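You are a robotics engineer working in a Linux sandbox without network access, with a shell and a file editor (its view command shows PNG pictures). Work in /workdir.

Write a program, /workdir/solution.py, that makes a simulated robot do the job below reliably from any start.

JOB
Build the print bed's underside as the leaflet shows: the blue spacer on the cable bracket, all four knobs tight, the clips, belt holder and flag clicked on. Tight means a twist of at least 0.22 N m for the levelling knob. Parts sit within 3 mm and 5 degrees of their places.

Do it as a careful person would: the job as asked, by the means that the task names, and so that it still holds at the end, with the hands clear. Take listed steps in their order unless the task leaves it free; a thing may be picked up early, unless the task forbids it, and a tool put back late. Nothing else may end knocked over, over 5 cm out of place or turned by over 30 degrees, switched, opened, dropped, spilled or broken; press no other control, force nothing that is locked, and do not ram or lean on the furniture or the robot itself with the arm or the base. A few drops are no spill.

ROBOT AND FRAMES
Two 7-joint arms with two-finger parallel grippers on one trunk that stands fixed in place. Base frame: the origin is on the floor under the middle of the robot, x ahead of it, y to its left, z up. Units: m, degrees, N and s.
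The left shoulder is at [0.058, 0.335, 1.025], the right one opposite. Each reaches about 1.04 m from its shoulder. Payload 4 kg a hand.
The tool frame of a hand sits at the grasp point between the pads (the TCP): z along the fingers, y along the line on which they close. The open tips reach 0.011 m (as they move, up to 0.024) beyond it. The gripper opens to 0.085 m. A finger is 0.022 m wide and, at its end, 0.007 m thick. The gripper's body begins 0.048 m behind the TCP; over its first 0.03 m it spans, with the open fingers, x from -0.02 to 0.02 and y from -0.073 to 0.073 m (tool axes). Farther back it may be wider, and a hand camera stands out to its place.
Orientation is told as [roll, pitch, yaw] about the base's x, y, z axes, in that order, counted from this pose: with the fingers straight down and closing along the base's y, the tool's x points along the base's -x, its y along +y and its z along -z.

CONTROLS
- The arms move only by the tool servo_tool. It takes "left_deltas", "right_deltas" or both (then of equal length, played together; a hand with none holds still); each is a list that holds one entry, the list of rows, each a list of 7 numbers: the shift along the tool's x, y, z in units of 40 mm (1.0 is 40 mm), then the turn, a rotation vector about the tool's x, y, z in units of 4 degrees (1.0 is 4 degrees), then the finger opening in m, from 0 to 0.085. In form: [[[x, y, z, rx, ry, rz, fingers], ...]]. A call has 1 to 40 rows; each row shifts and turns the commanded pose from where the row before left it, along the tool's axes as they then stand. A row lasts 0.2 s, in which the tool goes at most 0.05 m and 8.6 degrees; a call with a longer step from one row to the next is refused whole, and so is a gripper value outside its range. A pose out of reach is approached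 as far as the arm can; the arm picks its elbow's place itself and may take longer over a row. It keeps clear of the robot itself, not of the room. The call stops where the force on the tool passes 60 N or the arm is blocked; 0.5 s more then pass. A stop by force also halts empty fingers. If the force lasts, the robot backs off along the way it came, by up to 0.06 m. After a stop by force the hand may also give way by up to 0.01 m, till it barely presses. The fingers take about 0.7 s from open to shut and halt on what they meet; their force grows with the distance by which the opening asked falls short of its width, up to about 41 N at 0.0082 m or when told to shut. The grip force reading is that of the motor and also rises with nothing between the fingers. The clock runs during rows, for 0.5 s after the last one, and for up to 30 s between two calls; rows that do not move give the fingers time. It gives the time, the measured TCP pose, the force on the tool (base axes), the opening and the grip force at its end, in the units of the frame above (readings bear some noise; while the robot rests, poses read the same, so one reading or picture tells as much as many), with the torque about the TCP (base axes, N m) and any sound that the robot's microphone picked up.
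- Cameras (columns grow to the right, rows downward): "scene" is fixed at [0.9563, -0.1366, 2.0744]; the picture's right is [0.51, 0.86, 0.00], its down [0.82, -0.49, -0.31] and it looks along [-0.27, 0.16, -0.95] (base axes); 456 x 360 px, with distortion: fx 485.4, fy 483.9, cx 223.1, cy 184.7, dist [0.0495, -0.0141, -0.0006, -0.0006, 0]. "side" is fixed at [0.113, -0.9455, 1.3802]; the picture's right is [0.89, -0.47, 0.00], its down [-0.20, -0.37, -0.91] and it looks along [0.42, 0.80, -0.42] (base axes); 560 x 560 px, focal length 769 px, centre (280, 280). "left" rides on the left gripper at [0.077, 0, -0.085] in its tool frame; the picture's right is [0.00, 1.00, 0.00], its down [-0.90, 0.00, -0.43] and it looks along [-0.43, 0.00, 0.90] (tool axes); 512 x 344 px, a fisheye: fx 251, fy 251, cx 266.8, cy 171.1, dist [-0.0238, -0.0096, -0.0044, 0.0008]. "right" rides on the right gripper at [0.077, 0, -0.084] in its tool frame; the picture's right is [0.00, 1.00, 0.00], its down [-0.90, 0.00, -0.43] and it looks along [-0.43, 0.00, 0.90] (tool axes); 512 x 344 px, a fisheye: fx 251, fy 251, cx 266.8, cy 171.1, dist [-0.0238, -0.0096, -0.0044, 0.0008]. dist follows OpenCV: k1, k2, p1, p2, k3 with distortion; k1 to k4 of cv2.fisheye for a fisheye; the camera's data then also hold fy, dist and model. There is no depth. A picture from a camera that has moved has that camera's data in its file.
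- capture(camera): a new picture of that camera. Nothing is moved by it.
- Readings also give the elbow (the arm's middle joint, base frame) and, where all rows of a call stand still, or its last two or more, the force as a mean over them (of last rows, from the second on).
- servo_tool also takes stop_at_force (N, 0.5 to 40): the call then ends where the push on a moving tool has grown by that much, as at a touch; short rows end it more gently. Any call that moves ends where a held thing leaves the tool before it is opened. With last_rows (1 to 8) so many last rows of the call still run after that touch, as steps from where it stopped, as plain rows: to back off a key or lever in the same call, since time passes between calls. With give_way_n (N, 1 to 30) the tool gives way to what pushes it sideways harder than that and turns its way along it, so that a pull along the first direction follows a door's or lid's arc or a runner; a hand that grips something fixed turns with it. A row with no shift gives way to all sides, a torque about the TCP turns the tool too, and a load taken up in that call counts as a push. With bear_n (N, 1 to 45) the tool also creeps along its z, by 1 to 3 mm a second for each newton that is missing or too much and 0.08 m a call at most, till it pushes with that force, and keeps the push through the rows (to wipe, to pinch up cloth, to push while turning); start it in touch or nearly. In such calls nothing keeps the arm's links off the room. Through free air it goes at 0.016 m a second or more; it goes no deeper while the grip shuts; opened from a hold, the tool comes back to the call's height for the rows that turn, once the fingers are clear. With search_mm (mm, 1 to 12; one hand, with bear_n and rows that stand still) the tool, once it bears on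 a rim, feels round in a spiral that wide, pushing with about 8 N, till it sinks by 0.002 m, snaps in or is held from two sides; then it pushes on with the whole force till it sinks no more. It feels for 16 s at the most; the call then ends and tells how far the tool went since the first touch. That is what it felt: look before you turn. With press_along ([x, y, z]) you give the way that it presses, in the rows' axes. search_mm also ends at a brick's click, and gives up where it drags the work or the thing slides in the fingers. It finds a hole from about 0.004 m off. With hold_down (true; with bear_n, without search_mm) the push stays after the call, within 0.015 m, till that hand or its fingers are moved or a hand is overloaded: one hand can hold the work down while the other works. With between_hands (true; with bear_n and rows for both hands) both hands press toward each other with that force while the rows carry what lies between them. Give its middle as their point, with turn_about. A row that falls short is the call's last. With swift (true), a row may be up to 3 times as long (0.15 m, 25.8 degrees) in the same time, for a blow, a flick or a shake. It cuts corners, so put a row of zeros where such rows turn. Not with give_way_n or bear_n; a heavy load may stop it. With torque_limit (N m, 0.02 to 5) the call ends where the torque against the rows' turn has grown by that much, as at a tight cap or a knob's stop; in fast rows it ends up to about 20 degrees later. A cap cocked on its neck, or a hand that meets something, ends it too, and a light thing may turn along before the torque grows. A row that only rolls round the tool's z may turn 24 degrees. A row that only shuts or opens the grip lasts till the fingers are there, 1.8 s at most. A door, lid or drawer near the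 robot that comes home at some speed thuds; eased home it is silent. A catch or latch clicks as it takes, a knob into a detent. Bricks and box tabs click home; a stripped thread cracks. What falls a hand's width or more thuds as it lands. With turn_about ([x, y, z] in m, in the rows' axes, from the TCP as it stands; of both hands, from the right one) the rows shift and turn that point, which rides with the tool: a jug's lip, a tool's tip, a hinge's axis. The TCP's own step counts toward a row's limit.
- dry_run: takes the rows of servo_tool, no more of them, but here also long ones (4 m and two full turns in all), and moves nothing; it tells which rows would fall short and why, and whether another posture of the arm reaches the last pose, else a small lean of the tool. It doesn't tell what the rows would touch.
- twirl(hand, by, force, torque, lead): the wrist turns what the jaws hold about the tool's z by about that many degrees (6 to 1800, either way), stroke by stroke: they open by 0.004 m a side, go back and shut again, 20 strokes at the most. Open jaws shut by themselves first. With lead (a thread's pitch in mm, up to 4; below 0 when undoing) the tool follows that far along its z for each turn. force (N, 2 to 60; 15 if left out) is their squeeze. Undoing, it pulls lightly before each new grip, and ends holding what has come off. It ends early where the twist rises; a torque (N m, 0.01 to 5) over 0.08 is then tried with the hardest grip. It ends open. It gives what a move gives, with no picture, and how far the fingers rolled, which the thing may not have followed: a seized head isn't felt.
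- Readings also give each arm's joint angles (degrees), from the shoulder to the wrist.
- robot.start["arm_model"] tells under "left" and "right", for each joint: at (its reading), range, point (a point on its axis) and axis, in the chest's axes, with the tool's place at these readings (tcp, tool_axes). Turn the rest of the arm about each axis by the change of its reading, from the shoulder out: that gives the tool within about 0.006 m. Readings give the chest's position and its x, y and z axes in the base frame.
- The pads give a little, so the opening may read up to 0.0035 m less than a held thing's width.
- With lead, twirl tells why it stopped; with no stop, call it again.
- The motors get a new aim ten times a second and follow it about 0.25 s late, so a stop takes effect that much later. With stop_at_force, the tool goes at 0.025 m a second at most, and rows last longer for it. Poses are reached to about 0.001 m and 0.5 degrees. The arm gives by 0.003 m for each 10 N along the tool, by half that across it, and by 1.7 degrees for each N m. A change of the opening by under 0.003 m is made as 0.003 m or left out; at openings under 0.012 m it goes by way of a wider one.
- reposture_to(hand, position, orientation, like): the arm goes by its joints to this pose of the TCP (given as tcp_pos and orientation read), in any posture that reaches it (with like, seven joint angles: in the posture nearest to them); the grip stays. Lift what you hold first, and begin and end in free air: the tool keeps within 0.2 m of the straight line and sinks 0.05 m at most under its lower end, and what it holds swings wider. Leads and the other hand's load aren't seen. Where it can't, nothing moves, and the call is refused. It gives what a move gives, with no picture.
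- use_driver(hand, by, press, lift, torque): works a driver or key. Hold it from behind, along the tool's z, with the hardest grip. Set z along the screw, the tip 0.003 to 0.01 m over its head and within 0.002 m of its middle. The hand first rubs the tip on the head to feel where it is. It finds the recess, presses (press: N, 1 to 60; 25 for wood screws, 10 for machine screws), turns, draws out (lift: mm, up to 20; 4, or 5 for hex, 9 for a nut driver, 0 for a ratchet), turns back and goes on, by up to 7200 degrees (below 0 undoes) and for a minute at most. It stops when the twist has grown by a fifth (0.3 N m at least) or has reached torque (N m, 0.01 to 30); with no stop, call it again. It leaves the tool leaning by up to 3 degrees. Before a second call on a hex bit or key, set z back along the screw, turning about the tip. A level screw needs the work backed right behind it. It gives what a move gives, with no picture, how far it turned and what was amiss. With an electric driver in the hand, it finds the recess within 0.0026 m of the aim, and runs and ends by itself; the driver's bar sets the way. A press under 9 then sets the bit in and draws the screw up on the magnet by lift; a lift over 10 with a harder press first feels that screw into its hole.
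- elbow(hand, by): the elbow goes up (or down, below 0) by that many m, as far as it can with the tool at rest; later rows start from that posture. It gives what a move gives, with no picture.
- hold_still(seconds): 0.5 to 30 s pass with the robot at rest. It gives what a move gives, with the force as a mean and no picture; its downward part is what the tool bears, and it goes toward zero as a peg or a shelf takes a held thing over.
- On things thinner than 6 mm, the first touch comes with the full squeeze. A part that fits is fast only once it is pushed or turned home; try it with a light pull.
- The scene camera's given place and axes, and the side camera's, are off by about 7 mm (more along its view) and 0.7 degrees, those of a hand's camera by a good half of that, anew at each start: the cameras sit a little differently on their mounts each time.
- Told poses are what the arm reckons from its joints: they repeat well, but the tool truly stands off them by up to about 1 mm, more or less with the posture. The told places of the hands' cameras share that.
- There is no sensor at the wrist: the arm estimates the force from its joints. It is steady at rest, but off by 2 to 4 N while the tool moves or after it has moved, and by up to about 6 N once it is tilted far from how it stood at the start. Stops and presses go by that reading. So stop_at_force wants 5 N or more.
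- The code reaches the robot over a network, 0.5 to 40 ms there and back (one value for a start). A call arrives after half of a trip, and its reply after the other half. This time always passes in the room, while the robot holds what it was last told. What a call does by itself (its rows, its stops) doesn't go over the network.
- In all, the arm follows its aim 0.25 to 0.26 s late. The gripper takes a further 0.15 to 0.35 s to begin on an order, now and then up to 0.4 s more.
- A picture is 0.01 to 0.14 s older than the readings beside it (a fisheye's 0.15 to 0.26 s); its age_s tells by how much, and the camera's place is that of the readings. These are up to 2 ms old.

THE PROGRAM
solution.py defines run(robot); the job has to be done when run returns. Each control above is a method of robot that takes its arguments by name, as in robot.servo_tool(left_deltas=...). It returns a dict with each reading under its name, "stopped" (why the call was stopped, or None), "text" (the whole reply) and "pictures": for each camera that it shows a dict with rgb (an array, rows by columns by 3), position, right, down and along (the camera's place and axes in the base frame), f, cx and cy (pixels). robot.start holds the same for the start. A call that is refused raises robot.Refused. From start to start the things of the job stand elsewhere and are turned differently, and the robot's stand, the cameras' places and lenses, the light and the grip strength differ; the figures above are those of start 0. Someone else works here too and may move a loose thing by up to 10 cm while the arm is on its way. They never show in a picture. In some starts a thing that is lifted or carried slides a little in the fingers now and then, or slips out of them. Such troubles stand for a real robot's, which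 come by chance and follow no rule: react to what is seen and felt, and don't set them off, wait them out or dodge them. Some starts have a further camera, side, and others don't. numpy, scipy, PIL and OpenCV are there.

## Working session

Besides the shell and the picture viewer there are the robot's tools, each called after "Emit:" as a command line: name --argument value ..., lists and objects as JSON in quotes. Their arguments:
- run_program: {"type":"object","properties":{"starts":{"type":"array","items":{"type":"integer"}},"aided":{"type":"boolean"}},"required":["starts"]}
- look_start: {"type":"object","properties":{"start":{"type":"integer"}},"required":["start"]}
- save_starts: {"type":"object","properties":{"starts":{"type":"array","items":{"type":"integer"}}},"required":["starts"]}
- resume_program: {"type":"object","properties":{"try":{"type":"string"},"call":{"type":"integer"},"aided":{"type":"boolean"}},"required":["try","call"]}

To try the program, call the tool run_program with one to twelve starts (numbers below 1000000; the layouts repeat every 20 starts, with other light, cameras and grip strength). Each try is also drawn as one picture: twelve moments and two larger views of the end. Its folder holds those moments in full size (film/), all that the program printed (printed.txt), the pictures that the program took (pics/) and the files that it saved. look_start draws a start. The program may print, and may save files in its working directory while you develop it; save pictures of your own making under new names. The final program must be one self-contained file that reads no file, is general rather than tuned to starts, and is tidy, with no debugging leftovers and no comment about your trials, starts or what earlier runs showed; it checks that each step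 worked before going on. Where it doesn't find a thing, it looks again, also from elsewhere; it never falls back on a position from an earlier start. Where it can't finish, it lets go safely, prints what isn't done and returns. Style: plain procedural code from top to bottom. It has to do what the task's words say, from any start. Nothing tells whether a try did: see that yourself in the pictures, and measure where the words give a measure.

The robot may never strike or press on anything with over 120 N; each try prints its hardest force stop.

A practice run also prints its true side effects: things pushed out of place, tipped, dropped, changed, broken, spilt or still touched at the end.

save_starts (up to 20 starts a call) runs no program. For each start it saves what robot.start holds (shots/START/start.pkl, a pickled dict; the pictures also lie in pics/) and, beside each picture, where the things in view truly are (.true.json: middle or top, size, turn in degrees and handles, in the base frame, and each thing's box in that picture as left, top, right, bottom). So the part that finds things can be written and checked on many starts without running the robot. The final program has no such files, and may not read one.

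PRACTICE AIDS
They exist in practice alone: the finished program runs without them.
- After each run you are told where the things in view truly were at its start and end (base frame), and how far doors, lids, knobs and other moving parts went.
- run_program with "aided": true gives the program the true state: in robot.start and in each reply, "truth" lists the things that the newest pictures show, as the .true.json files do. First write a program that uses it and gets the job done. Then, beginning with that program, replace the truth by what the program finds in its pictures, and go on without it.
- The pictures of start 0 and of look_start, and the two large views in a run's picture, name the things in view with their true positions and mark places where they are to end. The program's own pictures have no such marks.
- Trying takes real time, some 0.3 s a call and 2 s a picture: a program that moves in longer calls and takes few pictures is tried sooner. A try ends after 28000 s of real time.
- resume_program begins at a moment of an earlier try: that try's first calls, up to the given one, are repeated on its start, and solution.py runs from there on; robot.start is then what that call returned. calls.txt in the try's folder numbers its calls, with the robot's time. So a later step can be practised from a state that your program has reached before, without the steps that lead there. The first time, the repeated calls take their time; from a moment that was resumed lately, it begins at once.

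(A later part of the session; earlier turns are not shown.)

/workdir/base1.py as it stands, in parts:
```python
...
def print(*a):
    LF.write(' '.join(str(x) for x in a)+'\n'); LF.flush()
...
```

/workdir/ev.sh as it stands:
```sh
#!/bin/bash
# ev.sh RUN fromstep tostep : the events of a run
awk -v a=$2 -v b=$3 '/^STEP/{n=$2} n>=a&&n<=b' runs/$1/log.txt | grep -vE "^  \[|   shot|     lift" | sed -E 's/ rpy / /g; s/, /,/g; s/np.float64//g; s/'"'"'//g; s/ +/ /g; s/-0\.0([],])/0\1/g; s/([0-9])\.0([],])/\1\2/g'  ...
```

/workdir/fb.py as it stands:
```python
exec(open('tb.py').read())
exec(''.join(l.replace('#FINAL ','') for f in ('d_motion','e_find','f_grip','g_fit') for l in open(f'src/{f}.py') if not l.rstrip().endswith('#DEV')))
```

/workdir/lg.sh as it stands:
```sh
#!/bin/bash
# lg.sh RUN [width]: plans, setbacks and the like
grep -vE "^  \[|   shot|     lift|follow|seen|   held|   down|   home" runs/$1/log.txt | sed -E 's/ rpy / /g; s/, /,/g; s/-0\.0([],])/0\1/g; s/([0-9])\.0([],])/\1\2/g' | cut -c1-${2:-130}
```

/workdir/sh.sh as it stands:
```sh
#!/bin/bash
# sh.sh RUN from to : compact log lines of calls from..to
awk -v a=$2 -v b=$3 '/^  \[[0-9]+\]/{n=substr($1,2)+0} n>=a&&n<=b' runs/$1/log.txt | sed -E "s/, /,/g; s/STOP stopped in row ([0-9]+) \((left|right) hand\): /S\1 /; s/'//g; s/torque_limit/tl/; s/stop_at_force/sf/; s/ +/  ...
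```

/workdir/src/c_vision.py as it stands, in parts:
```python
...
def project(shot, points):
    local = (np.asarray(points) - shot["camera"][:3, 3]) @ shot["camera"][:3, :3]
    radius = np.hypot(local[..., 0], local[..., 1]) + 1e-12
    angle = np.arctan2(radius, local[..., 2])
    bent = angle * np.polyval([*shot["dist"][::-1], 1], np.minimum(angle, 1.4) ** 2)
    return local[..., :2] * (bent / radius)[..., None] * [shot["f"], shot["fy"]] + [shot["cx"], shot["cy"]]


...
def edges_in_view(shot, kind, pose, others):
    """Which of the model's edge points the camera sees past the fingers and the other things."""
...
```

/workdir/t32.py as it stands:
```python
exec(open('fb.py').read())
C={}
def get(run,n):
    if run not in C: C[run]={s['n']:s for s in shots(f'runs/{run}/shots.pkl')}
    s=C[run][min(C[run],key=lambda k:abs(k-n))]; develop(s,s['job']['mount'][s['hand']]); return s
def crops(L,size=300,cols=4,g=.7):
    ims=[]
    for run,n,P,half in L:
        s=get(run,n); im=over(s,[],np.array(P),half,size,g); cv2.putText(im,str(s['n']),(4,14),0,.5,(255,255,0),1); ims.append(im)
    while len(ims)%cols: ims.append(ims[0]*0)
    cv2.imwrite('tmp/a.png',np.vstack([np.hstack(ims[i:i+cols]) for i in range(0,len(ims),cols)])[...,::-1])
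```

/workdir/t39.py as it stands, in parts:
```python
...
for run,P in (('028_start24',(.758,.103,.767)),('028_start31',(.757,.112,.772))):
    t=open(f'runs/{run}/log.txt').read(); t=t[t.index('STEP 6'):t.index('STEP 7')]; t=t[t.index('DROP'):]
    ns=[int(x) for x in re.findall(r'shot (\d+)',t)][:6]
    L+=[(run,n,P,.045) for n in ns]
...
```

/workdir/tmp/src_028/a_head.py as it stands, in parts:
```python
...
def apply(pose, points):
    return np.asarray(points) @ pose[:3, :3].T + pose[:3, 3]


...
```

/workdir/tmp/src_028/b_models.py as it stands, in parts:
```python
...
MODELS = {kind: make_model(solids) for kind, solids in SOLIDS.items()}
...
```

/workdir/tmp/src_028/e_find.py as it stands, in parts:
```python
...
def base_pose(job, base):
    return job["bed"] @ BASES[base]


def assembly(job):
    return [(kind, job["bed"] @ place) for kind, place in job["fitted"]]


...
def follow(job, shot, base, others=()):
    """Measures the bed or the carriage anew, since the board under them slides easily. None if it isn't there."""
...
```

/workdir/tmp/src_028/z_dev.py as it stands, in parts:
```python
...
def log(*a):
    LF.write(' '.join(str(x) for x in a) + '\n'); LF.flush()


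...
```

Emit:
run_program --starts '[100,101,102,103,104,105,106,107,108,109,110,111]'

```text
start 100: the program ran to its end; ended at 1265 s after 598 calls; force stops 0; side effects: none; picture: runs/030_start100/film.png
truly, at the start (base frame, m): cable bracket middle [0.827, 0.209, 0.758], turned -180.0 degrees; short bed spacer middle [0.777, 0.225, 0.756], turned -90.0 degrees; long bed spacer middle [0.73, 0.225, 0.758], turned -90.0 degrees; long bed spacer middle [0.683, 0.225, 0.758], turned -90.0 degrees; long bed spacer middle [0.636, 0.225, 0.758], turned -90.0 degrees; bed carriage middle [0.715, 0.363, 0.767], turned -90.0 degrees; linear bearing middle [0.769, -0.213, 0.76], turned -90.0 degrees; linear bearing middle [0.769, -0.273, 0.76], turned -90.0 degrees; linear bearing middle [0.701, -0.273, 0.76], turned -90.0 degrees; levelling knob middle [0.771, -0.073, 0.757], turned -90.0 degrees; levelling knob middle [0.771, -0.143, 0.757], turned -90.0 degrees; levelling knob middle [0.701, -0.073, 0.757], turned -90.0 degrees; levelling knob middle [0.701, -0.143, 0.757], turned -90.0 degrees; bearing clip middle [0.637, -0.202, 0.762], turned -90.0 degrees; bearing clip middle [0.637, -0.272, 0.762], turned -90.0 degrees; bearing clip middle [0.701, -0.212, 0.762], turned -90.0 degrees
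truly, at the end (base frame, m): cable bracket middle [0.78, 0.148, 0.758], turned -92.0 degrees; short bed spacer middle [0.764, 0.148, 0.764], turned -92.0 degrees; long bed spacer middle [0.614, 0.151, 0.762], turned 32.0 degrees; long bed spacer middle [0.612, 0.0, 0.762], turned -113.0 degrees; long bed spacer middle [0.761, -0.002, 0.762], turned -105.0 degrees; bed carriage middle [0.688, 0.074, 0.777], turned -91.0 degrees; linear bearing middle [0.663, 0.112, 0.786], turned -91.0 degrees; linear bearing middle [0.688, 0.037, 0.786], turned -91.0 degrees; linear bearing middle [0.715, 0.112, 0.786], turned -91.0 degrees; levelling knob middle [0.612, 0.0, 0.783], turned 14.0 degrees; levelling knob middle [0.614, 0.15, 0.783], turned -129.0 degrees; levelling knob middle [0.764, 0.148, 0.783], turned -100.0 degrees; levelling knob middle [0.761, -0.002, 0.783], turned -77.0 degrees; bearing clip middle [0.715, 0.11, 0.788], turned -91.0 degrees; bearing clip middle [0.688, 0.037, 0.788], turned -91.0 degrees; bearing clip middle [0.663, 0.111, 0.788], turned -91.0 degrees
red spacer: the fingers didn't get hold of it; trying again
All parts are fitted.

start 101: the program ran to its end; ended at 1280 s after 613 calls; force stops 0; side effects: none; picture: runs/030_start101/film.png
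truly, at the start (base frame, m): cable bracket middle [0.827, 0.209, 0.758], turned -180.0 degrees; short bed spacer middle [0.777, 0.225, 0.756], turned -90.0 degrees; long bed spacer middle [0.73, 0.225, 0.758], turned -90.0 degrees; long bed spacer middle [0.683, 0.225, 0.758], turned -90.0 degrees; long bed spacer middle [0.636, 0.225, 0.758], turned -90.0 degrees; bed carriage middle [0.715, 0.363, 0.767], turned -90.0 degrees; linear bearing middle [0.769, -0.213, 0.76], turned -90.0 degrees; linear bearing middle [0.769, -0.273, 0.76], turned -90.0 degrees; linear bearing middle [0.701, -0.273, 0.76], turned -90.0 degrees; levelling knob middle [0.771, -0.073, 0.757], turned -90.0 degrees; levelling knob middle [0.771, -0.143, 0.757], turned -90.0 degrees; levelling knob middle [0.701, -0.073, 0.757], turned -90.0 degrees; levelling knob middle [0.701, -0.143, 0.757], turned -90.0 degrees; bearing clip middle [0.637, -0.202, 0.762], turned -90.0 degrees; bearing clip middle [0.637, -0.272, 0.762], turned -90.0 degrees; bearing clip middle [0.701, -0.212, 0.762], turned -90.0 degrees
truly, at the end (base frame, m): cable bracket middle [0.783, 0.15, 0.758], turned -90.0 degrees; short bed spacer middle [0.767, 0.15, 0.764], turned -100.0 degrees; long bed spacer middle [0.613, 0.002, 0.762], turned -127.0 degrees; long bed spacer middle [0.764, 0.0, 0.762], turned -102.0 degrees; bed carriage middle [0.69, 0.076, 0.777], turned -91.0 degrees; linear bearing middle [0.665, 0.114, 0.786], turned -91.0 degrees; linear bearing middle [0.689, 0.039, 0.786], turned -91.0 degrees; linear bearing middle [0.717, 0.112, 0.786], turned -91.0 degrees; levelling knob middle [0.614, 0.002, 0.783], turned 16.0 degrees; levelling knob middle [0.616, 0.152, 0.783], turned -140.0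 degrees; levelling knob middle [0.766, 0.15, 0.783], turned -99.0 degrees; levelling knob middle [0.764, 0.0, 0.783], turned -55.0 degrees; bearing clip middle [0.717, 0.112, 0.788], turned -92.0 degrees; bearing clip middle [0.689, 0.039, 0.788], turned -91.0 degrees; bearing clip middle [0.665, 0.114, 0.788], turned -91.0 degrees; belt holder middle [0.69, 0.076, 0.785], turned 89.0 degrees
All parts are fitted.

start 102: the program ran to its end; ended at 1297 s after 606 calls; force stops 0; side effects: none; picture: runs/030_start102/film.png
truly, at the start (base frame, m): cable bracket middle [0.827, 0.209, 0.758], turned -180.0 degrees; short bed spacer middle [0.777, 0.225, 0.756], turned -90.0 degrees; long bed spacer middle [0.73, 0.225, 0.758], turned -90.0 degrees; long bed spacer middle [0.683, 0.225, 0.758], turned -90.0 degrees; long bed spacer middle [0.636, 0.225, 0.758], turned -90.0 degrees; bed carriage middle [0.715, 0.363, 0.767], turned -90.0 degrees; linear bearing middle [0.769, -0.213, 0.76], turned -90.0 degrees; linear bearing middle [0.769, -0.273, 0.76], turned -90.0 degrees; linear bearing middle [0.701, -0.273, 0.76], turned -90.0 degrees; levelling knob middle [0.771, -0.073, 0.757], turned -90.0 degrees; levelling knob middle [0.771, -0.143, 0.757], turned -90.0 degrees; levelling knob middle [0.701, -0.073, 0.757], turned -90.0 degrees; levelling knob middle [0.701, -0.143, 0.757], turned -90.0 degrees; bearing clip middle [0.637, -0.202, 0.762], turned -90.0 degrees; bearing clip middle [0.637, -0.272, 0.762], turned -90.0 degrees; bearing clip middle [0.701, -0.212, 0.762], turned -90.0 degrees
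truly, at the end (base frame, m): cable bracket middle [0.782, 0.149, 0.758], turned -91.0 degrees; short bed spacer middle [0.766, 0.149, 0.764], turned -88.0 degrees; long bed spacer middle [0.614, 0.002, 0.762], turned -118.0 degrees; long bed spacer middle [0.616, 0.152, 0.762], turned -87.0 degrees; long bed spacer middle [0.763, -0.001, 0.762], turned -109.0 degrees; bed carriage middle [0.69, 0.075, 0.777], turned -91.0 degrees; linear bearing middle [0.664, 0.112, 0.786], turned -91.0 degrees; linear bearing middle [0.69, 0.038, 0.786], turned -90.0 degrees; linear bearing middle [0.716, 0.112, 0.786], turned -91.0 degrees; levelling knob middle [0.764, -0.001, 0.783], turned -104.0 degrees; levelling knob middle [0.614, 0.002, 0.783], turned 44.0 degrees; levelling knob middle [0.766, 0.149, 0.783], turned -75.0 degrees; levelling knob middle [0.616, 0.151, 0.783], turned -120.0 degrees; bearing clip middle [0.716, 0.112, 0.788], turned -91.0 degrees; bearing clip middle [0.689, 0.038, 0.788], turned -91.0 degrees; bearing clip middle [0.664, 0.113, 0.788], turned -91.0 degrees
All parts are fitted.

start 103: the program ran to its end; ended at 1310 s after 621 calls; force stops 0; side effects: none; picture: runs/030_start103/film.png
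truly, at the start (base frame, m): cable bracket middle [0.827, 0.209, 0.758], turned -180.0 degrees; short bed spacer middle [0.777, 0.225, 0.756], turned -90.0 degrees; long bed spacer middle [0.73, 0.225, 0.758], turned -90.0 degrees; long bed spacer middle [0.683, 0.225, 0.758], turned -90.0 degrees; long bed spacer middle [0.636, 0.225, 0.758], turned -90.0 degrees; bed carriage middle [0.715, 0.363, 0.767], turned -90.0 degrees; linear bearing middle [0.769, -0.213, 0.76], turned -90.0 degrees; linear bearing middle [0.769, -0.273, 0.76], turned -90.0 degrees; linear bearing middle [0.701, -0.273, 0.76], turned -90.0 degrees; levelling knob middle [0.771, -0.073, 0.757], turned -90.0 degrees; levelling knob middle [0.771, -0.143, 0.757], turned -90.0 degrees; levelling knob middle [0.701, -0.073, 0.757], turned -90.0 degrees; levelling knob middle [0.701, -0.143, 0.757], turned -90.0 degrees; bearing clip middle [0.637, -0.202, 0.762], turned -90.0 degrees; bearing clip middle [0.637, -0.272, 0.762], turned -90.0 degrees; bearing clip middle [0.701, -0.212, 0.762], turned -90.0 degrees
truly, at the end (base frame, m): cable bracket middle [0.783, 0.149, 0.758], turned -91.0 degrees; short bed spacer middle [0.766, 0.149, 0.764], turned -92.0 degrees; long bed spacer middle [0.616, 0.151, 0.762], turned 33.0 degrees; long bed spacer middle [0.614, 0.001, 0.762], turned -126.0 degrees; long bed spacer middle [0.764, -0.001, 0.762], turned -110.0 degrees; bed carriage middle [0.69, 0.075, 0.777], turned -91.0 degrees; linear bearing middle [0.665, 0.112, 0.786], turned -91.0 degrees; linear bearing middle [0.69, 0.038, 0.786], turned -91.0 degrees; linear bearing middle [0.717, 0.112, 0.786], turned -91.0 degrees; levelling knob middle [0.614, 0.001, 0.783], turned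 -33.0 degrees; levelling knob middle [0.616, 0.151, 0.783], turned -117.0 degrees; levelling knob middle [0.766, 0.149, 0.783], turned -82.0 degrees; levelling knob middle [0.764, -0.001, 0.783], turned -57.0 degrees; bearing clip middle [0.717, 0.111, 0.788], turned -91.0 degrees; bearing clip middle [0.69, 0.038, 0.788], turned -91.0 degrees; bearing clip middle [0.665, 0.112, 0.788], turned -91.0 degrees
red spacer: the fingers didn't get hold of it; trying again
All parts are fitted.

start 104: the program ran to its end; ended at 1302 s after 623 calls; force stops 0; side effects: none; picture: runs/030_start104/film.png
truly, at the start (base frame, m): cable bracket middle [0.827, 0.209, 0.758], turned -180.0 degrees; short bed spacer middle [0.777, 0.225, 0.756], turned -90.0 degrees; long bed spacer middle [0.73, 0.225, 0.758], turned -90.0 degrees; long bed spacer middle [0.683, 0.225, 0.758], turned -90.0 degrees; long bed spacer middle [0.636, 0.225, 0.758], turned -90.0 degrees; bed carriage middle [0.715, 0.363, 0.767], turned -90.0 degrees; linear bearing middle [0.769, -0.213, 0.76], turned -90.0 degrees; linear bearing middle [0.769, -0.273, 0.76], turned -90.0 degrees; linear bearing middle [0.701, -0.273, 0.76], turned -90.0 degrees; levelling knob middle [0.771, -0.073, 0.757], turned -90.0 degrees; levelling knob middle [0.771, -0.143, 0.757], turned -90.0 degrees; levelling knob middle [0.701, -0.073, 0.757], turned -90.0 degrees; levelling knob middle [0.701, -0.143, 0.757], turned -90.0 degrees; bearing clip middle [0.637, -0.202, 0.762], turned -90.0 degrees; bearing clip middle [0.637, -0.272, 0.762], turned -90.0 degrees; bearing clip middle [0.701, -0.212, 0.762], turned -90.0 degrees
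truly, at the end (base frame, m): cable bracket middle [0.78, 0.149, 0.758], turned -91.0 degrees; short bed spacer middle [0.764, 0.149, 0.764], turned -106.0 degrees; long bed spacer middle [0.762, 0.0, 0.762], turned 0.0 degrees; long bed spacer middle [0.615, 0.152, 0.762], turned -103.0 degrees; long bed spacer middle [0.612, 0.001, 0.762], turned -3.0 degrees; bed carriage middle [0.689, 0.075, 0.777], turned -91.0 degrees; linear bearing middle [0.663, 0.113, 0.786], turned -91.0 degrees; linear bearing middle [0.689, 0.039, 0.786], turned -91.0 degrees; linear bearing middle [0.715, 0.113, 0.786], turned -91.0 degrees; levelling knob middle [0.612, 0.002, 0.783], turned -27.0 degrees; levelling knob middle [0.615, 0.152, 0.783], turned -121.0 degrees; levelling knob middle [0.765, 0.149, 0.783], turned -98.0 degrees; levelling knob middle [0.762, -0.001, 0.783], turned -150.0 degrees; bearing clip middle [0.716, 0.112, 0.788], turned -91.0 degrees; bearing clip middle [0.688, 0.038, 0.788], turned -91.0 degrees; bearing clip middle [0.664, 0.113, 0.788], turned -91.0 degrees
red spacer: the bed isn't where it was; trying again
All parts are fitted.

start 105: the program ran to its end; ended at 1133 s after 536 calls; force stops 0; side effects: none; picture: runs/030_start105/film.png
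truly, at the start (base frame, m): cable bracket middle [0.827, 0.209, 0.758], turned -180.0 degrees; short bed spacer middle [0.777, 0.225, 0.756], turned -90.0 degrees; long bed spacer middle [0.73, 0.225, 0.758], turned -90.0 degrees; long bed spacer middle [0.683, 0.225, 0.758], turned -90.0 degrees; long bed spacer middle [0.636, 0.225, 0.758], turned -90.0 degrees; bed carriage middle [0.715, 0.363, 0.767], turned -90.0 degrees; linear bearing middle [0.769, -0.213, 0.76], turned -90.0 degrees; linear bearing middle [0.769, -0.273, 0.76], turned -90.0 degrees; linear bearing middle [0.701, -0.273, 0.76], turned -90.0 degrees; levelling knob middle [0.771, -0.073, 0.757], turned -90.0 degrees; levelling knob middle [0.771, -0.143, 0.757], turned -90.0 degrees; levelling knob middle [0.701, -0.073, 0.757], turned -90.0 degrees; levelling knob middle [0.701, -0.143, 0.757], turned -90.0 degrees; bearing clip middle [0.637, -0.202, 0.762], turned -90.0 degrees; bearing clip middle [0.637, -0.272, 0.762], turned -90.0 degrees; bearing clip middle [0.701, -0.212, 0.762], turned -90.0 degrees
truly, at the end (base frame, m): cable bracket middle [0.782, 0.149, 0.758], turned -92.0 degrees; short bed spacer middle [0.766, 0.149, 0.764], turned -92.0 degrees; long bed spacer middle [0.764, -0.001, 0.762], turned -121.0 degrees; long bed spacer middle [0.616, 0.151, 0.762], turned -90.0 degrees; long bed spacer middle [0.614, 0.001, 0.762], turned -104.0 degrees; bed carriage middle [0.691, 0.075, 0.777], turned -91.0 degrees; linear bearing middle [0.69, 0.038, 0.786], turned -90.0 degrees; linear bearing middle [0.665, 0.112, 0.786], turned -90.0 degrees; linear bearing middle [0.717, 0.112, 0.786], turned 89.0 degrees; levelling knob middle [0.764, -0.001, 0.783], turned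 -70.0 degrees; levelling knob middle [0.614, 0.001, 0.783], turned -10.0 degrees; levelling knob middle [0.766, 0.149, 0.783], turned -76.0 degrees; levelling knob middle [0.616, 0.151, 0.783], turned -86.0 degrees; bearing clip middle [0.665, 0.112, 0.788], turned -91.0 degrees; bearing clip middle [0.69, 0.038, 0.788], turned -91.0 degrees; bearing clip middle [0.717, 0.112, 0.788], turned -91.0 degrees
All parts are fitted.

start 106: the program ran to its end; ended at 1228 s after 580 calls; force stops 0; side effects: none; picture: runs/030_start106/film.png
truly, at the start (base frame, m): cable bracket middle [0.827, 0.209, 0.758], turned -180.0 degrees; short bed spacer middle [0.777, 0.225, 0.756], turned -90.0 degrees; long bed spacer middle [0.73, 0.225, 0.758], turned -90.0 degrees; long bed spacer middle [0.683, 0.225, 0.758], turned -90.0 degrees; long bed spacer middle [0.636, 0.225, 0.758], turned -90.0 degrees; bed carriage middle [0.715, 0.363, 0.767], turned -90.0 degrees; linear bearing middle [0.769, -0.213, 0.76], turned -90.0 degrees; linear bearing middle [0.769, -0.273, 0.76], turned -90.0 degrees; linear bearing middle [0.701, -0.273, 0.76], turned -90.0 degrees; levelling knob middle [0.771, -0.073, 0.757], turned -90.0 degrees; levelling knob middle [0.771, -0.143, 0.757], turned -90.0 degrees; levelling knob middle [0.701, -0.073, 0.757], turned -90.0 degrees; levelling knob middle [0.701, -0.143, 0.757], turned -90.0 degrees; bearing clip middle [0.637, -0.202, 0.762], turned -90.0 degrees; bearing clip middle [0.637, -0.272, 0.762], turned -90.0 degrees; bearing clip middle [0.701, -0.212, 0.762], turned -90.0 degrees
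truly, at the end (base frame, m): cable bracket middle [0.782, 0.149, 0.758], turned -91.0 degrees; long bed spacer middle [0.613, 0.001, 0.762], turned -106.0 degrees; long bed spacer middle [0.616, 0.151, 0.762], turned -91.0 degrees; long bed spacer middle [0.763, -0.001, 0.762], turned -108.0 degrees; bed carriage middle [0.69, 0.075, 0.777], turned -91.0 degrees; linear bearing middle [0.665, 0.113, 0.786], turned -91.0 degrees; linear bearing middle [0.69, 0.038, 0.786], turned -91.0 degrees; linear bearing middle [0.717, 0.112, 0.786], turned -91.0 degrees; levelling knob middle [0.763, -0.001, 0.783], turned -75.0 degrees; levelling knob middle [0.616, 0.151, 0.783], turned -119.0 degrees; levelling knob middle [0.766, 0.149, 0.783], turned -98.0 degrees; levelling knob middle [0.613, 0.001, 0.783], turned 39.0 degrees; bearing clip middle [0.717, 0.111, 0.788], turned -91.0 degrees; bearing clip middle [0.69, 0.038, 0.788], turned -91.0 degrees; bearing clip middle [0.665, 0.112, 0.788], turned -92.0 degrees; belt holder middle [0.69, 0.075, 0.785], turned 89.0 degrees
All parts are fitted.

start 107: the program ran to its end; ended at 1270 s after 599 calls; force stops 0; side effects: none; picture: runs/030_start107/film.png
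truly, at the start (base frame, m): cable bracket middle [0.827, 0.209, 0.758], turned -180.0 degrees; short bed spacer middle [0.777, 0.225, 0.756], turned -90.0 degrees; long bed spacer middle [0.73, 0.225, 0.758], turned -90.0 degrees; long bed spacer middle [0.683, 0.225, 0.758], turned -90.0 degrees; long bed spacer middle [0.636, 0.225, 0.758], turned -90.0 degrees; bed carriage middle [0.715, 0.363, 0.767], turned -90.0 degrees; linear bearing middle [0.769, -0.213, 0.76], turned -90.0 degrees; linear bearing middle [0.769, -0.273, 0.76], turned -90.0 degrees; linear bearing middle [0.701, -0.273, 0.76], turned -90.0 degrees; levelling knob middle [0.771, -0.073, 0.757], turned -90.0 degrees; levelling knob middle [0.771, -0.143, 0.757], turned -90.0 degrees; levelling knob middle [0.701, -0.073, 0.757], turned -90.0 degrees; levelling knob middle [0.701, -0.143, 0.757], turned -90.0 degrees; bearing clip middle [0.637, -0.202, 0.762], turned -90.0 degrees; bearing clip middle [0.637, -0.272, 0.762], turned -90.0 degrees; bearing clip middle [0.701, -0.212, 0.762], turned -90.0 degrees
truly, at the end (base frame, m): cable bracket middle [0.782, 0.148, 0.758], turned -91.0 degrees; short bed spacer middle [0.766, 0.149, 0.764], turned -88.0 degrees; long bed spacer middle [0.612, 0.001, 0.762], turned -107.0 degrees; long bed spacer middle [0.615, 0.151, 0.762], turned -95.0 degrees; long bed spacer middle [0.762, -0.002, 0.762], turned -106.0 degrees; bed carriage middle [0.689, 0.075, 0.777], turned -91.0 degrees; linear bearing middle [0.663, 0.113, 0.786], turned -91.0 degrees; linear bearing middle [0.688, 0.038, 0.786], turned -91.0 degrees; linear bearing middle [0.716, 0.112, 0.786], turned -91.0 degrees; levelling knob middle [0.613, 0.001, 0.783], turned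 -89.0 degrees; levelling knob middle [0.616, 0.151, 0.783], turned -137.0 degrees; levelling knob middle [0.765, 0.148, 0.783], turned -59.0 degrees; levelling knob middle [0.763, -0.002, 0.783], turned -57.0 degrees; bearing clip middle [0.716, 0.111, 0.788], turned -92.0 degrees; bearing clip middle [0.688, 0.038, 0.788], turned -91.0 degrees; bearing clip middle [0.664, 0.112, 0.788], turned -91.0 degrees
All parts are fitted.

start 108: the program ran to its end; ended at 1318 s after 633 calls; force stops 0; side effects: none; picture: runs/030_start108/film.png
truly, at the start (base frame, m): cable bracket middle [0.827, 0.209, 0.758], turned -180.0 degrees; short bed spacer middle [0.777, 0.225, 0.756], turned -90.0 degrees; long bed spacer middle [0.73, 0.225, 0.758], turned -90.0 degrees; long bed spacer middle [0.683, 0.225, 0.758], turned -90.0 degrees; long bed spacer middle [0.636, 0.225, 0.758], turned -90.0 degrees; bed carriage middle [0.715, 0.363, 0.767], turned -90.0 degrees; linear bearing middle [0.769, -0.213, 0.76], turned -90.0 degrees; linear bearing middle [0.769, -0.273, 0.76], turned -90.0 degrees; linear bearing middle [0.701, -0.273, 0.76], turned -90.0 degrees; levelling knob middle [0.771, -0.073, 0.757], turned -90.0 degrees; levelling knob middle [0.771, -0.143, 0.757], turned -90.0 degrees; levelling knob middle [0.701, -0.073, 0.757], turned -90.0 degrees; levelling knob middle [0.701, -0.143, 0.757], turned -90.0 degrees; bearing clip middle [0.637, -0.202, 0.762], turned -90.0 degrees; bearing clip middle [0.637, -0.272, 0.762], turned -90.0 degrees; bearing clip middle [0.701, -0.212, 0.762], turned -90.0 degrees
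truly, at the end (base frame, m): cable bracket middle [0.783, 0.147, 0.758], turned -92.0 degrees; short bed spacer middle [0.767, 0.148, 0.764], turned -93.0 degrees; long bed spacer middle [0.614, 0.0, 0.762], turned -100.0 degrees; long bed spacer middle [0.765, -0.002, 0.762], turned -106.0 degrees; long bed spacer middle [0.618, 0.15, 0.762], turned -1.0 degrees; bed carriage middle [0.691, 0.074, 0.777], turned -91.0 degrees; linear bearing middle [0.666, 0.112, 0.786], turned -91.0 degrees; linear bearing middle [0.69, 0.036, 0.786], turned -91.0 degrees; linear bearing middle [0.717, 0.11, 0.786], turned -91.0 degrees; levelling knob middle [0.765, -0.002, 0.783], turned -89.0 degrees; levelling knob middle [0.615, 0.0, 0.783], turned -16.0 degrees; levelling knob middle [0.767, 0.148, 0.783], turned -78.0 degrees; levelling knob middle [0.617, 0.15, 0.783], turned -84.0 degrees; bearing clip middle [0.717, 0.11, 0.788], turned -91.0 degrees; bearing clip middle [0.69, 0.037, 0.788], turned -92.0 degrees; bearing clip middle [0.666, 0.112, 0.788], turned -91.0 degrees
cable bracket: it slipped out of the fingers; trying again
red spacer: it slipped out of the fingers; trying again
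All parts are fitted.

start 109: the program ran to its end; ended at 1248 s after 599 calls; force stops 1, the hardest at 60 N; side effects: none; picture: runs/030_start109/film.png
truly, at the start (base frame, m): cable bracket middle [0.827, 0.209, 0.758], turned -180.0 degrees; short bed spacer middle [0.777, 0.225, 0.756], turned -90.0 degrees; long bed spacer middle [0.73, 0.225, 0.758], turned -90.0 degrees; long bed spacer middle [0.683, 0.225, 0.758], turned -90.0 degrees; long bed spacer middle [0.636, 0.225, 0.758], turned -90.0 degrees; bed carriage middle [0.715, 0.363, 0.767], turned -90.0 degrees; linear bearing middle [0.769, -0.213, 0.76], turned -90.0 degrees; linear bearing middle [0.769, -0.273, 0.76], turned -90.0 degrees; linear bearing middle [0.701, -0.273, 0.76], turned -90.0 degrees; levelling knob middle [0.771, -0.073, 0.757], turned -90.0 degrees; levelling knob middle [0.771, -0.143, 0.757], turned -90.0 degrees; levelling knob middle [0.701, -0.073, 0.757], turned -90.0 degrees; levelling knob middle [0.701, -0.143, 0.757], turned -90.0 degrees; bearing clip middle [0.637, -0.202, 0.762], turned -90.0 degrees; bearing clip middle [0.637, -0.272, 0.762], turned -90.0 degrees; bearing clip middle [0.701, -0.212, 0.762], turned -90.0 degrees
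truly, at the end (base frame, m): cable bracket middle [0.783, 0.148, 0.758], turned -94.0 degrees; short bed spacer middle [0.767, 0.149, 0.764], turned -96.0 degrees; long bed spacer middle [0.617, 0.152, 0.762], turned -96.0 degrees; long bed spacer middle [0.614, 0.003, 0.762], turned -121.0 degrees; long bed spacer middle [0.764, -0.001, 0.762], turned -99.0 degrees; bed carriage middle [0.69, 0.077, 0.777], turned -91.0 degrees; linear bearing middle [0.665, 0.114, 0.786], turned -91.0 degrees; linear bearing middle [0.69, 0.041, 0.786], turned -91.0 degrees; linear bearing middle [0.717, 0.112, 0.786], turned -92.0 degrees; levelling knob middle [0.764, 0.0, 0.783], turned -67.0 degrees; levelling knob middle [0.614, 0.003, 0.783], turned -21.0 degrees; levelling knob middle [0.767, 0.149, 0.783], turned -93.0 degrees; levelling knob middle [0.617, 0.153, 0.783], turned -88.0 degrees; bearing clip middle [0.717, 0.113, 0.788], turned -91.0 degrees; bearing clip middle [0.689, 0.04, 0.788], turned -92.0 degrees; bearing clip middle [0.665, 0.114, 0.788], turned -91.0 degrees
All parts are fitted.

start 110: the program ran to its end; ended at 1477 s after 719 calls; force stops 0; side effects: none; picture: runs/030_start110/film.png
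truly, at the start (base frame, m): cable bracket middle [0.827, 0.209, 0.758], turned -180.0 degrees; short bed spacer middle [0.777, 0.225, 0.756], turned -90.0 degrees; long bed spacer middle [0.73, 0.225, 0.758], turned -90.0 degrees; long bed spacer middle [0.683, 0.225, 0.758], turned -90.0 degrees; long bed spacer middle [0.636, 0.225, 0.758], turned -90.0 degrees; bed carriage middle [0.715, 0.363, 0.767], turned -90.0 degrees; linear bearing middle [0.769, -0.213, 0.76], turned -90.0 degrees; linear bearing middle [0.769, -0.273, 0.76], turned -90.0 degrees; linear bearing middle [0.701, -0.273, 0.76], turned -90.0 degrees; levelling knob middle [0.771, -0.073, 0.757], turned -90.0 degrees; levelling knob middle [0.771, -0.143, 0.757], turned -90.0 degrees; levelling knob middle [0.701, -0.073, 0.757], turned -90.0 degrees; levelling knob middle [0.701, -0.143, 0.757], turned -90.0 degrees; bearing clip middle [0.637, -0.202, 0.762], turned -90.0 degrees; bearing clip middle [0.637, -0.272, 0.762], turned -90.0 degrees; bearing clip middle [0.701, -0.212, 0.762], turned -90.0 degrees
truly, at the end (base frame, m): cable bracket middle [0.783, 0.147, 0.758], turned -90.0 degrees; short bed spacer middle [0.767, 0.147, 0.764], turned -84.0 degrees; long bed spacer middle [0.614, 0.0, 0.762], turned -106.0 degrees; long bed spacer middle [0.764, -0.003, 0.762], turned 29.0 degrees; long bed spacer middle [0.617, 0.15, 0.762], turned -108.0 degrees; bed carriage middle [0.691, 0.073, 0.777], turned -91.0 degrees; linear bearing middle [0.666, 0.111, 0.786], turned -91.0 degrees; linear bearing middle [0.69, 0.036, 0.786], turned -92.0 degrees; linear bearing middle [0.718, 0.11, 0.786], turned -91.0 degrees; levelling knob middle [0.614, 0.0, 0.783], turned 1.0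 degrees; levelling knob middle [0.617, 0.15, 0.783], turned -140.0 degrees; levelling knob middle [0.767, 0.147, 0.783], turned 111.0 degrees; levelling knob middle [0.764, -0.003, 0.783], turned 168.0 degrees; bearing clip middle [0.718, 0.11, 0.788], turned -92.0 degrees; bearing clip middle [0.69, 0.036, 0.788], turned -92.0 degrees; bearing clip middle [0.666, 0.111, 0.788], turned -91.0 degrees
red spacer: the fingers didn't get hold of it; trying again
knob: it slipped out of the fingers; trying again
knob: the bed isn't where it was; trying again
All parts are fitted.

start 111: the program ran to its end; ended at 1471 s after 694 calls; force stops 0; side effects: none; picture: runs/030_start111/film.png
truly, at the start (base frame, m): cable bracket middle [0.827, 0.209, 0.758], turned -180.0 degrees; short bed spacer middle [0.777, 0.225, 0.756], turned -90.0 degrees; long bed spacer middle [0.73, 0.225, 0.758], turned -90.0 degrees; long bed spacer middle [0.683, 0.225, 0.758], turned -90.0 degrees; long bed spacer middle [0.636, 0.225, 0.758], turned -90.0 degrees; bed carriage middle [0.715, 0.363, 0.767], turned -90.0 degrees; linear bearing middle [0.769, -0.213, 0.76], turned -90.0 degrees; linear bearing middle [0.769, -0.273, 0.76], turned -90.0 degrees; linear bearing middle [0.701, -0.273, 0.76], turned -90.0 degrees; levelling knob middle [0.771, -0.073, 0.757], turned -90.0 degrees; levelling knob middle [0.771, -0.143, 0.757], turned -90.0 degrees; levelling knob middle [0.701, -0.073, 0.757], turned -90.0 degrees; levelling knob middle [0.701, -0.143, 0.757], turned -90.0 degrees; bearing clip middle [0.637, -0.202, 0.762], turned -90.0 degrees; bearing clip middle [0.637, -0.272, 0.762], turned -90.0 degrees; bearing clip middle [0.701,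 -0.212, 0.762], turned -90.0 degrees
truly, at the end (base frame, m): cable bracket middle [0.781, 0.15, 0.758], turned -91.0 degrees; short bed spacer middle [0.765, 0.15, 0.764], turned -92.0 degrees; long bed spacer middle [0.613, 0.002, 0.762], turned -123.0 degrees; long bed spacer middle [0.763, 0.0, 0.762], turned -106.0 degrees; long bed spacer middle [0.616, 0.152, 0.762], turned -96.0 degrees; bed carriage middle [0.689, 0.076, 0.777], turned -91.0 degrees; linear bearing middle [0.664, 0.114, 0.786], turned 89.0 degrees; linear bearing middle [0.689, 0.039, 0.786], turned -91.0 degrees; linear bearing middle [0.716, 0.114, 0.786], turned -90.0 degrees; levelling knob middle [0.613, 0.002, 0.783], turned 8.0 degrees; levelling knob middle [0.615, 0.152, 0.783], turned -149.0 degrees; levelling knob middle [0.765, 0.15, 0.783], turned -63.0 degrees; levelling knob middle [0.763, 0.0, 0.783], turned -105.0 degrees; bearing clip middle [0.716, 0.113, 0.788], turned -91.0 degrees; bearing clip middle [0.664, 0.113, 0.788], turned -91.0 degrees; bearing clip middle [0.689, 0.039, 0.788], turned 89.0 degrees
bearing: it slipped out of the fingers; trying again
bearing: it slipped out of the fingers; trying again
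bearing: it slipped out of the fingers; trying again
All parts are fitted.
```

```bash
cd /workdir; grep -n "passed its limit" runs/030_start109/log.txt | cut -c1-140; ./lg.sh 030_start109 110 | grep -E "check cable|STEP [056] |tight"; for s in 100 101 102 103 104 105 106 107 108 110 111; do ./lg.sh 030_start$s 110 | grep -E "check cable" | tail -1; done
```

```text
213:  [118] t210.2 l  2  [693.4, 75.5, 799.8] [0.1, -0.1, -180.0] F [2.1, -0.1, 0.8] Tz 0.13 g 17.2 0.1 q7 -23 STOP stopped in row 2 (left h
STEP 0 cable bracket call 28 t 43.2
   check cable bracket 0.78 [-0.4,-0.3,0.6] [0.1,0.2,-2]
STEP 5 carriage call 107 t 187.4
   check cable bracket 0.72 [0,-0.3,-0.3] [0.2,0.1,-2.2]
STEP 6 knob call 123 t 220.5
   tight after 2263
   tight after 2197
   tight after 2244
   tight after 2206
   check cable bracket 0.78 [-0.3,0.3,-0.3] [0.1,0,-0.3]
   check cable bracket 0.79 [0.2,0.3,0] [0.2,0.1,0.4]
   check cable bracket 0.8 [0.3,0,0.1] [0.2,0,-0.2]
   check cable bracket 0.74 [0.4,0.1,0.2] [0.1,0,0.7]
   check cable bracket 0.73 [0,-0.2,-0.2] [0.3,0.1,-1]
   check cable bracket 0.81 [-0.2,0.3,-0.3] [0,0.1,0.1]
   check cable bracket 0.77 [0.3,-0.1,0] [0.1,0.1,0]
   check cable bracket 0.76 [0.2,0.1,0] [0.3,0.1,0.4]
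   check cable bracket 0.78 [-0.1,0,-0.3] [0.2,0.1,-2.3]
   check cable bracket 0.76 [-0.1,0.4,-0.1] [0,0,0.9]
   check cable bracket 0.79 [0.1,0,-0.2] [0.2,0.2,0.1]
```

View /workdir/runs/030_start109/film.png

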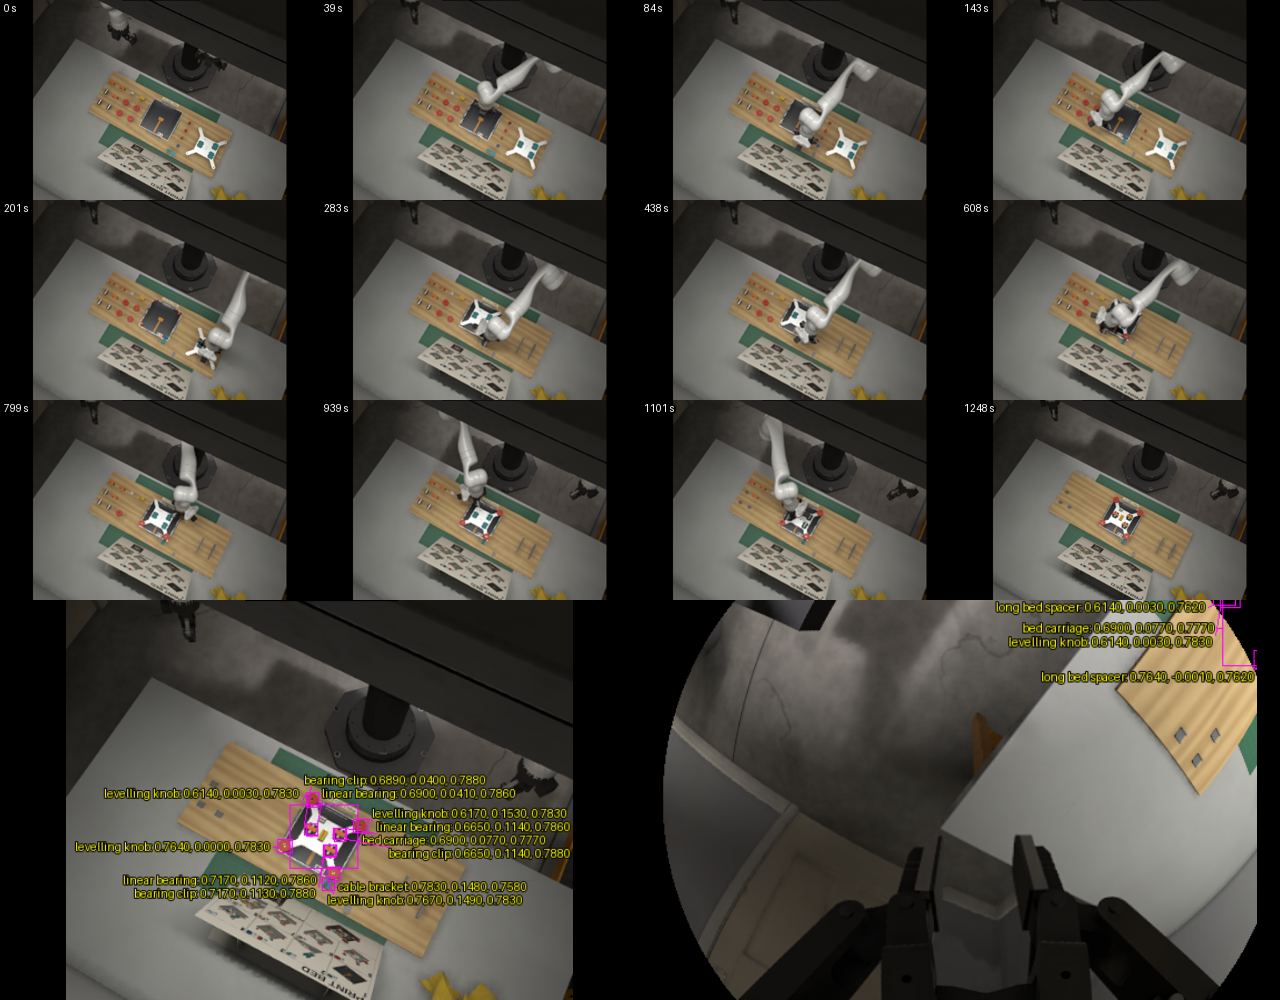

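```bash
cd /workdir && ./sh.sh 030_start109 108 119 130 | grep -vE "lift|shot|seen"; for s in 100 101 102 103 104 105 106 107 108 110 111; do awk '/^STEP 5/,/^STEP 6/' runs/030_start$s/log.txt | grep -A1 "home off" | head -2 | sed -E 's/, /,/g; s/ +/ /g' | tr '\n' ' ' | cut -c1-130; echo; done
```

```text
 [108] t190.7 l 13 [713.3,365.4,888.5] [0.2,-0.1,-179.6] F [0.1,-0.6,-0.4] Tz -0.07 g 85.3 0.0 q7 0 
 plan left pitch 0 cost 0.9 0 take [718.2,363.8,789.8] rpy [180.0,0.0,-0.1]
 [110] t197.8 l 8 [718.0,364.2,816.9] [0.2,0.0,180.0] F [-1.3,-0.3,1.6] Tz 0.26 g 16.4 0.1 q7 0 
 [111] t199.7 l 7 {sf: 10} [717.6,364.1,789.0] [0.2,0.0,180.0] F [-0.2,-0.1,1.1] Tz 0.2 g 16.4 0.0 q7 0 
 [112] t201.2 l 2 [717.5,364.1,789.1] [0.2,0.0,180.0] F [-0.7,0.2,1.4] Tz 0.19 g 6.8 48.3 q7 0 
 [113] t205.7 l 20 [691.3,74.9,814.1] [0.0,0.2,180.0] F [0.0,0.1,-2.0] Tz 0.09 g 6.8 48.8 q7 -24 
 held 0.56 [0.0,0.3,0.2] rpy [-0.0,0.6,-0.3]
 follow bed 0.76 [693.0,74.6,749.2] rpy [-0.0,0.0,-0.1]
 [115] t207.0 l 2 [692.0,74.5,812.2] [-0.2,-0.5,180.0] F [-0.2,-0.2,-2.0] Tz 0.0 g 6.8 48.9 q7 -23 
 [116] t207.7 l 1 [692.5,74.5,810.7] [-0.2,-0.5,180.0] F [-0.2,0.1,-1.2] Tz 0.15 g 6.8 48.9 q7 -23 
 [117] t209.0 l 4 {sf: 7} [692.6,74.5,799.4] [0.1,-0.2,180.0] F [-1.1,-0.5,3.4] Tz -0.01 g 6.8 48.4 q7 -23 
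 down 7 off [0.2,-0.3,-0.4] entry 10.0
 home off [0.3,-0.3,0.1] 
 [118] t210.2 l 2 [693.4,75.5,799.8] [0.1,-0.1,-180.0] F [2.1,-0.1,0.8] Tz 0.13 g 17.2 0.1 q7 -23 S2 the force on the tool passed 
 [119] t212.9 l 11 [692.8,74.7,889.1] [0.1,-0.2,180.0] F [-0.8,-1.4,-1.9] Tz -0.13 g 17.2 0.0 q7 -23 
 follow bed 0.62 [693.3,75.4,748.6] rpy [0.0,-0.0,-0.1]
 check carriage 0.55 [0.0,0.5,0.7] rpy [-0.3,-0.4,-0.2]
 home off [0.2,-0.2,-0.2]   [132] t207.8 l 2 [690.3,73.8,800.1] [-0.1,0.1,-179.6] F [-1.6,-0.4,0.8] Tz 0.15 g 17.5 0.1 q7 -39  

 home off [0.3,-0.6,1.3]   [119] t187.4 l 2 [690.8,75.1,799.3] [0.1,0.6,179.9] F [-0.3,0.0,4.1] Tz 0.04 g 18.3 0.3 q7 -26  

 home off [0.3,0.2,-0.4]   [115] t185.7 l 2 [691.2,74.5,798.6] [-0.1,-0.2,179.7] F [-2.7,2.9,2.9] Tz 0.26 g 17.3 0.1 q7 -24  

 home off [0.1,-0.4,0.3]   [134] t225.2 l 2 [690.5,74.2,799.6] [0.0,0.0,-179.6] F [0.6,-0.5,0.5] Tz -0.1 g 17.0 0.1 q7 -26  

 home off [0.7,-0.5,0.7]   [140] t230.4 l 2 [690.2,74.1,799.7] [-0.1,-0.4,-180.0] F [-0.6,0.7,1.6] Tz 0.04 g 17.3 0.0 q7 -26  

 home off [0.8,0.2,-0.0]   [108] t160.4 l 2 [690.3,74.8,799.6] [0.0,0.0,180.0] F [1.7,0.7,2.4] Tz -0.1 g 18.3 0.1 q7 -27  

 home off [0.4,-0.1,0.4]   [117] t184.3 l 2 [691.0,74.6,799.2] [0.1,-0.1,179.9] F [-0.2,-2.7,0.2] Tz -0.09 g 17.0 0.1 q7 -28  

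 home off [-0.1,-0.2,0.3]   [120] t205.2 l 2 [690.3,74.3,799.5] [-0.2,0.0,-179.5] F [0.4,0.0,-0.2] Tz 0.08 g 17.3 0.1 q7 -27  

 home off [-0.3,0.2,0.1]   [165] t290.8 l 2 [690.3,73.7,799.4] [-0.3,-0.1,-180.0] F [0.9,1.5,1.0] Tz 0.1 g 17.3 0.0 q7 -24  

 home off [0.7,-0.1,0.2]   [135] t239.1 l 2 [691.3,73.1,800.1] [0.0,0.0,179.7] F [0.8,-0.1,-2.0] Tz -0.07 g 17.5 0.0 q7 -33  

 home off [-0.2,0.1,-0.3]   [117] t184.9 l 2 [690.4,74.5,799.2] [-0.1,-0.1,-180.0] F [-1.2,0.0,0.2] Tz 0.19 g 18.3 0.1 q7 -25  
```

```bash
cd /workdir && ./ev.sh 030_start104 2 4 110 | grep -B7 -A6 SETBACK | grep -v seen; echo; ./ev.sh 030_start110 6 9 130 | grep -A28 -m1 SETBACK
```

```text
STEP 2 red spacer call 66 t 105.8
 plan left pitch 12 cost 12.2 0 take [631.4,226.9,779.8] [180,-12,-16.7]
 held 0.43 [0,0,0] [0,0.1,0]
 follow bed 0.67 [689.7,84.5,748.8] [0,0,0]
 SETBACK the bed isnt where it was
 set down [636.2,225.5,748.8] [0,0,120.1]
 follow bed 0.74 [689,75.5,749.3] [0,0,0]
 follow bed 0.76 [689,75.5,749.3] [0,0,0]
 check red spacer 0.0 False
 follow bed 0.74 [689.4,74.5,749.4] [0,0,0]
 follow bed 0.74 [689.4,74.5,749.5] [0,0,0]

 SETBACK it slipped out of the fingers
 follow bed 0.87 [690.7,73.9,749] [0,0,-0.3]
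 follow bed 0.9 [690.7,73.8,748.9] [0,0,-0.3]
 check knob 0.0 False
 follow bed 0.87 [690.6,73.5,749] [0,0,-0.2]
 follow bed 0.88 [690.6,73.5,749] [0,0,-0.2]
 check knob 0.0 False
 follow bed 0.79 [691.1,74,749.2] [0,0,0]
 seen [(knob,[701.3,-73.5,749.1],0,0,0.65),(knob,[701.6,-143.8,749.1],-4,0,0.71),(knob,[771.9,-144.3,749.1],3,0,0.48),(knob,[772,-
 seen [(knob,[701,-73.9,749.1],1,0,0.69),(knob,[701.1,-74.1,749.1],1,0,0.56)]
 plan left pitch 8 cost 9.7 0 take [699.4,-71.2,776.3] [180,-8,-59.3]
 held 0.49 [-0.3,0.3,0] [0,0,0]
 follow bed 0.0 [691.1,74,749.1] [0,0,0]
 SETBACK the bed isnt where it was
 set down [684.5,224.3,749.1] [0,0,179.7]
 follow bed 0.87 [691.2,74,749] [0,0,-0.3]
 follow bed 0.9 [691.2,74,749] [0,0,-0.3]
 check knob 0.0 False
 follow bed 0.86 [690.5,73.5,749.2] [0,0,-0.2]
 follow bed 0.87 [690.5,73.5,749.2] [0,0,-0.2]
 check knob 0.0 False
 follow bed 0.82 [691.1,73.7,749] [0,0,-0.3]
 seen [(knob,[685.2,224.5,749.1],180,0,0.73),(knob,[685.2,224.5,749.1],180,0,0.56)]
 seen [(knob,[684.5,223.5,749.1],179,0,0.74),(knob,[684.5,223.5,749.1],179,0,0.56)]
 plan left pitch 4 cost 5.7 0 take [683,223.1,775.7] [180,-4,14.3]
 held 0.58 [-0.3,0.1,0] [0,0,0]
 follow bed 0.7 [691.2,73.3,749.2] [0,0,-0.3]
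 down 7 off [-0.1,0.4,-0.3] entry 1.8
 tight after 2276
```

```bash
cd /workdir && cat > t42.py <<'E'
exec(open('t32.py').read())
import re
ims=[]
for run in ('030_start104','030_start110'):
    t=open(f'runs/{run}/log.txt').read(); t=t[:t.index("SETBACK the bed")]
    ns=[int(x) for x in re.findall(r'shot (\d+)',t)][-2:]
    for n in (ns if run.endswith('4') else ns[1:]):
        s=get(run,n); J=s['job']; kind,held=J['held']; others=assembly(J)+[(kind,s['tool']@held)]
        im=s['rgb'].copy(); idx=edges_in_view(s,'bed',J['bed'],others)
        for p in project(s,apply(J['bed'],MODELS['bed']['points'][idx])): im[int(p[1]+.5),int(p[0]+.5)]=(0,255,0)
        ims.append(im[:,30:490]); j=dict(J)
        print(run,n,len(idx),J['bed'][:3,3].round(4))
        if len(J['fitted'])>5:
            print(len(edges_in_view(s,'carriage',base_pose(j,'carriage'),others[-1:]))); p=follow(j,s,'carriage',others[-1:]); print(p is not None and p[:3,3].round(4))
cv2.imwrite('tmp/a.png',np.hstack(ims)[...,::-1])
E
python t42.py
```

```text
Traceback (most recent call last):
  File "/workdir/t42.py", line 8, in <module>
    s=get(run,n); J=s['job']; kind,held=J['held']; others=assembly(J)+[(kind,s['tool']@held)]
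                              ^^^^^^^^^
TypeError: cannot unpack non-iterable NoneType object
```

View /workdir/tmp/a.png

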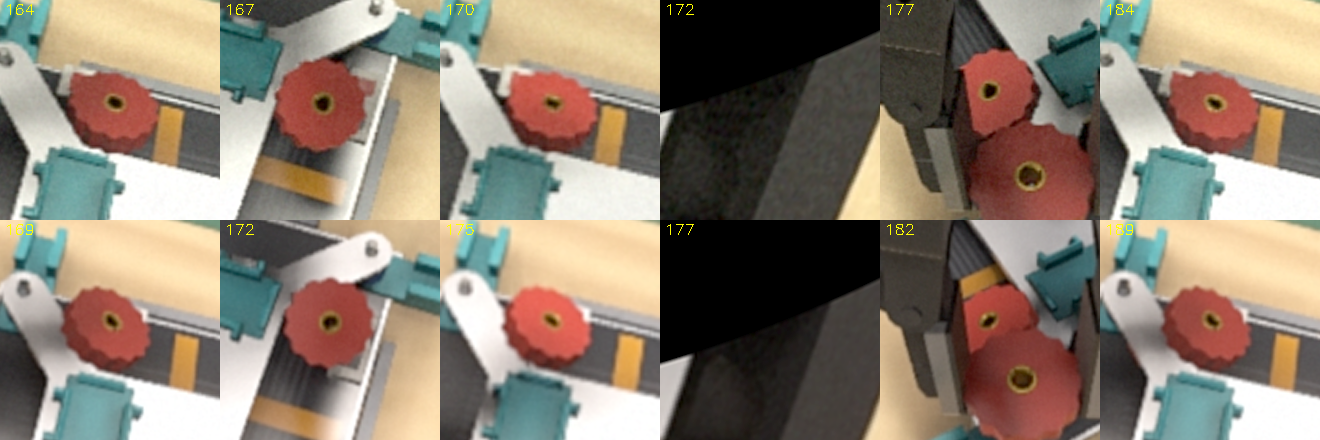

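```bash
cd /workdir && sed -i 's/for n in (ns if run.endswith(.4.) else ns\[1:\]):/for n in ns[1:]:/' t42.py && python t42.py
```

```text
030_start104 73 49 [0.6901 0.0746 0.7488]
030_start110 174 15 [0.6911 0.074  0.7491]
178
[0.6919 0.0723 0.7711]
```

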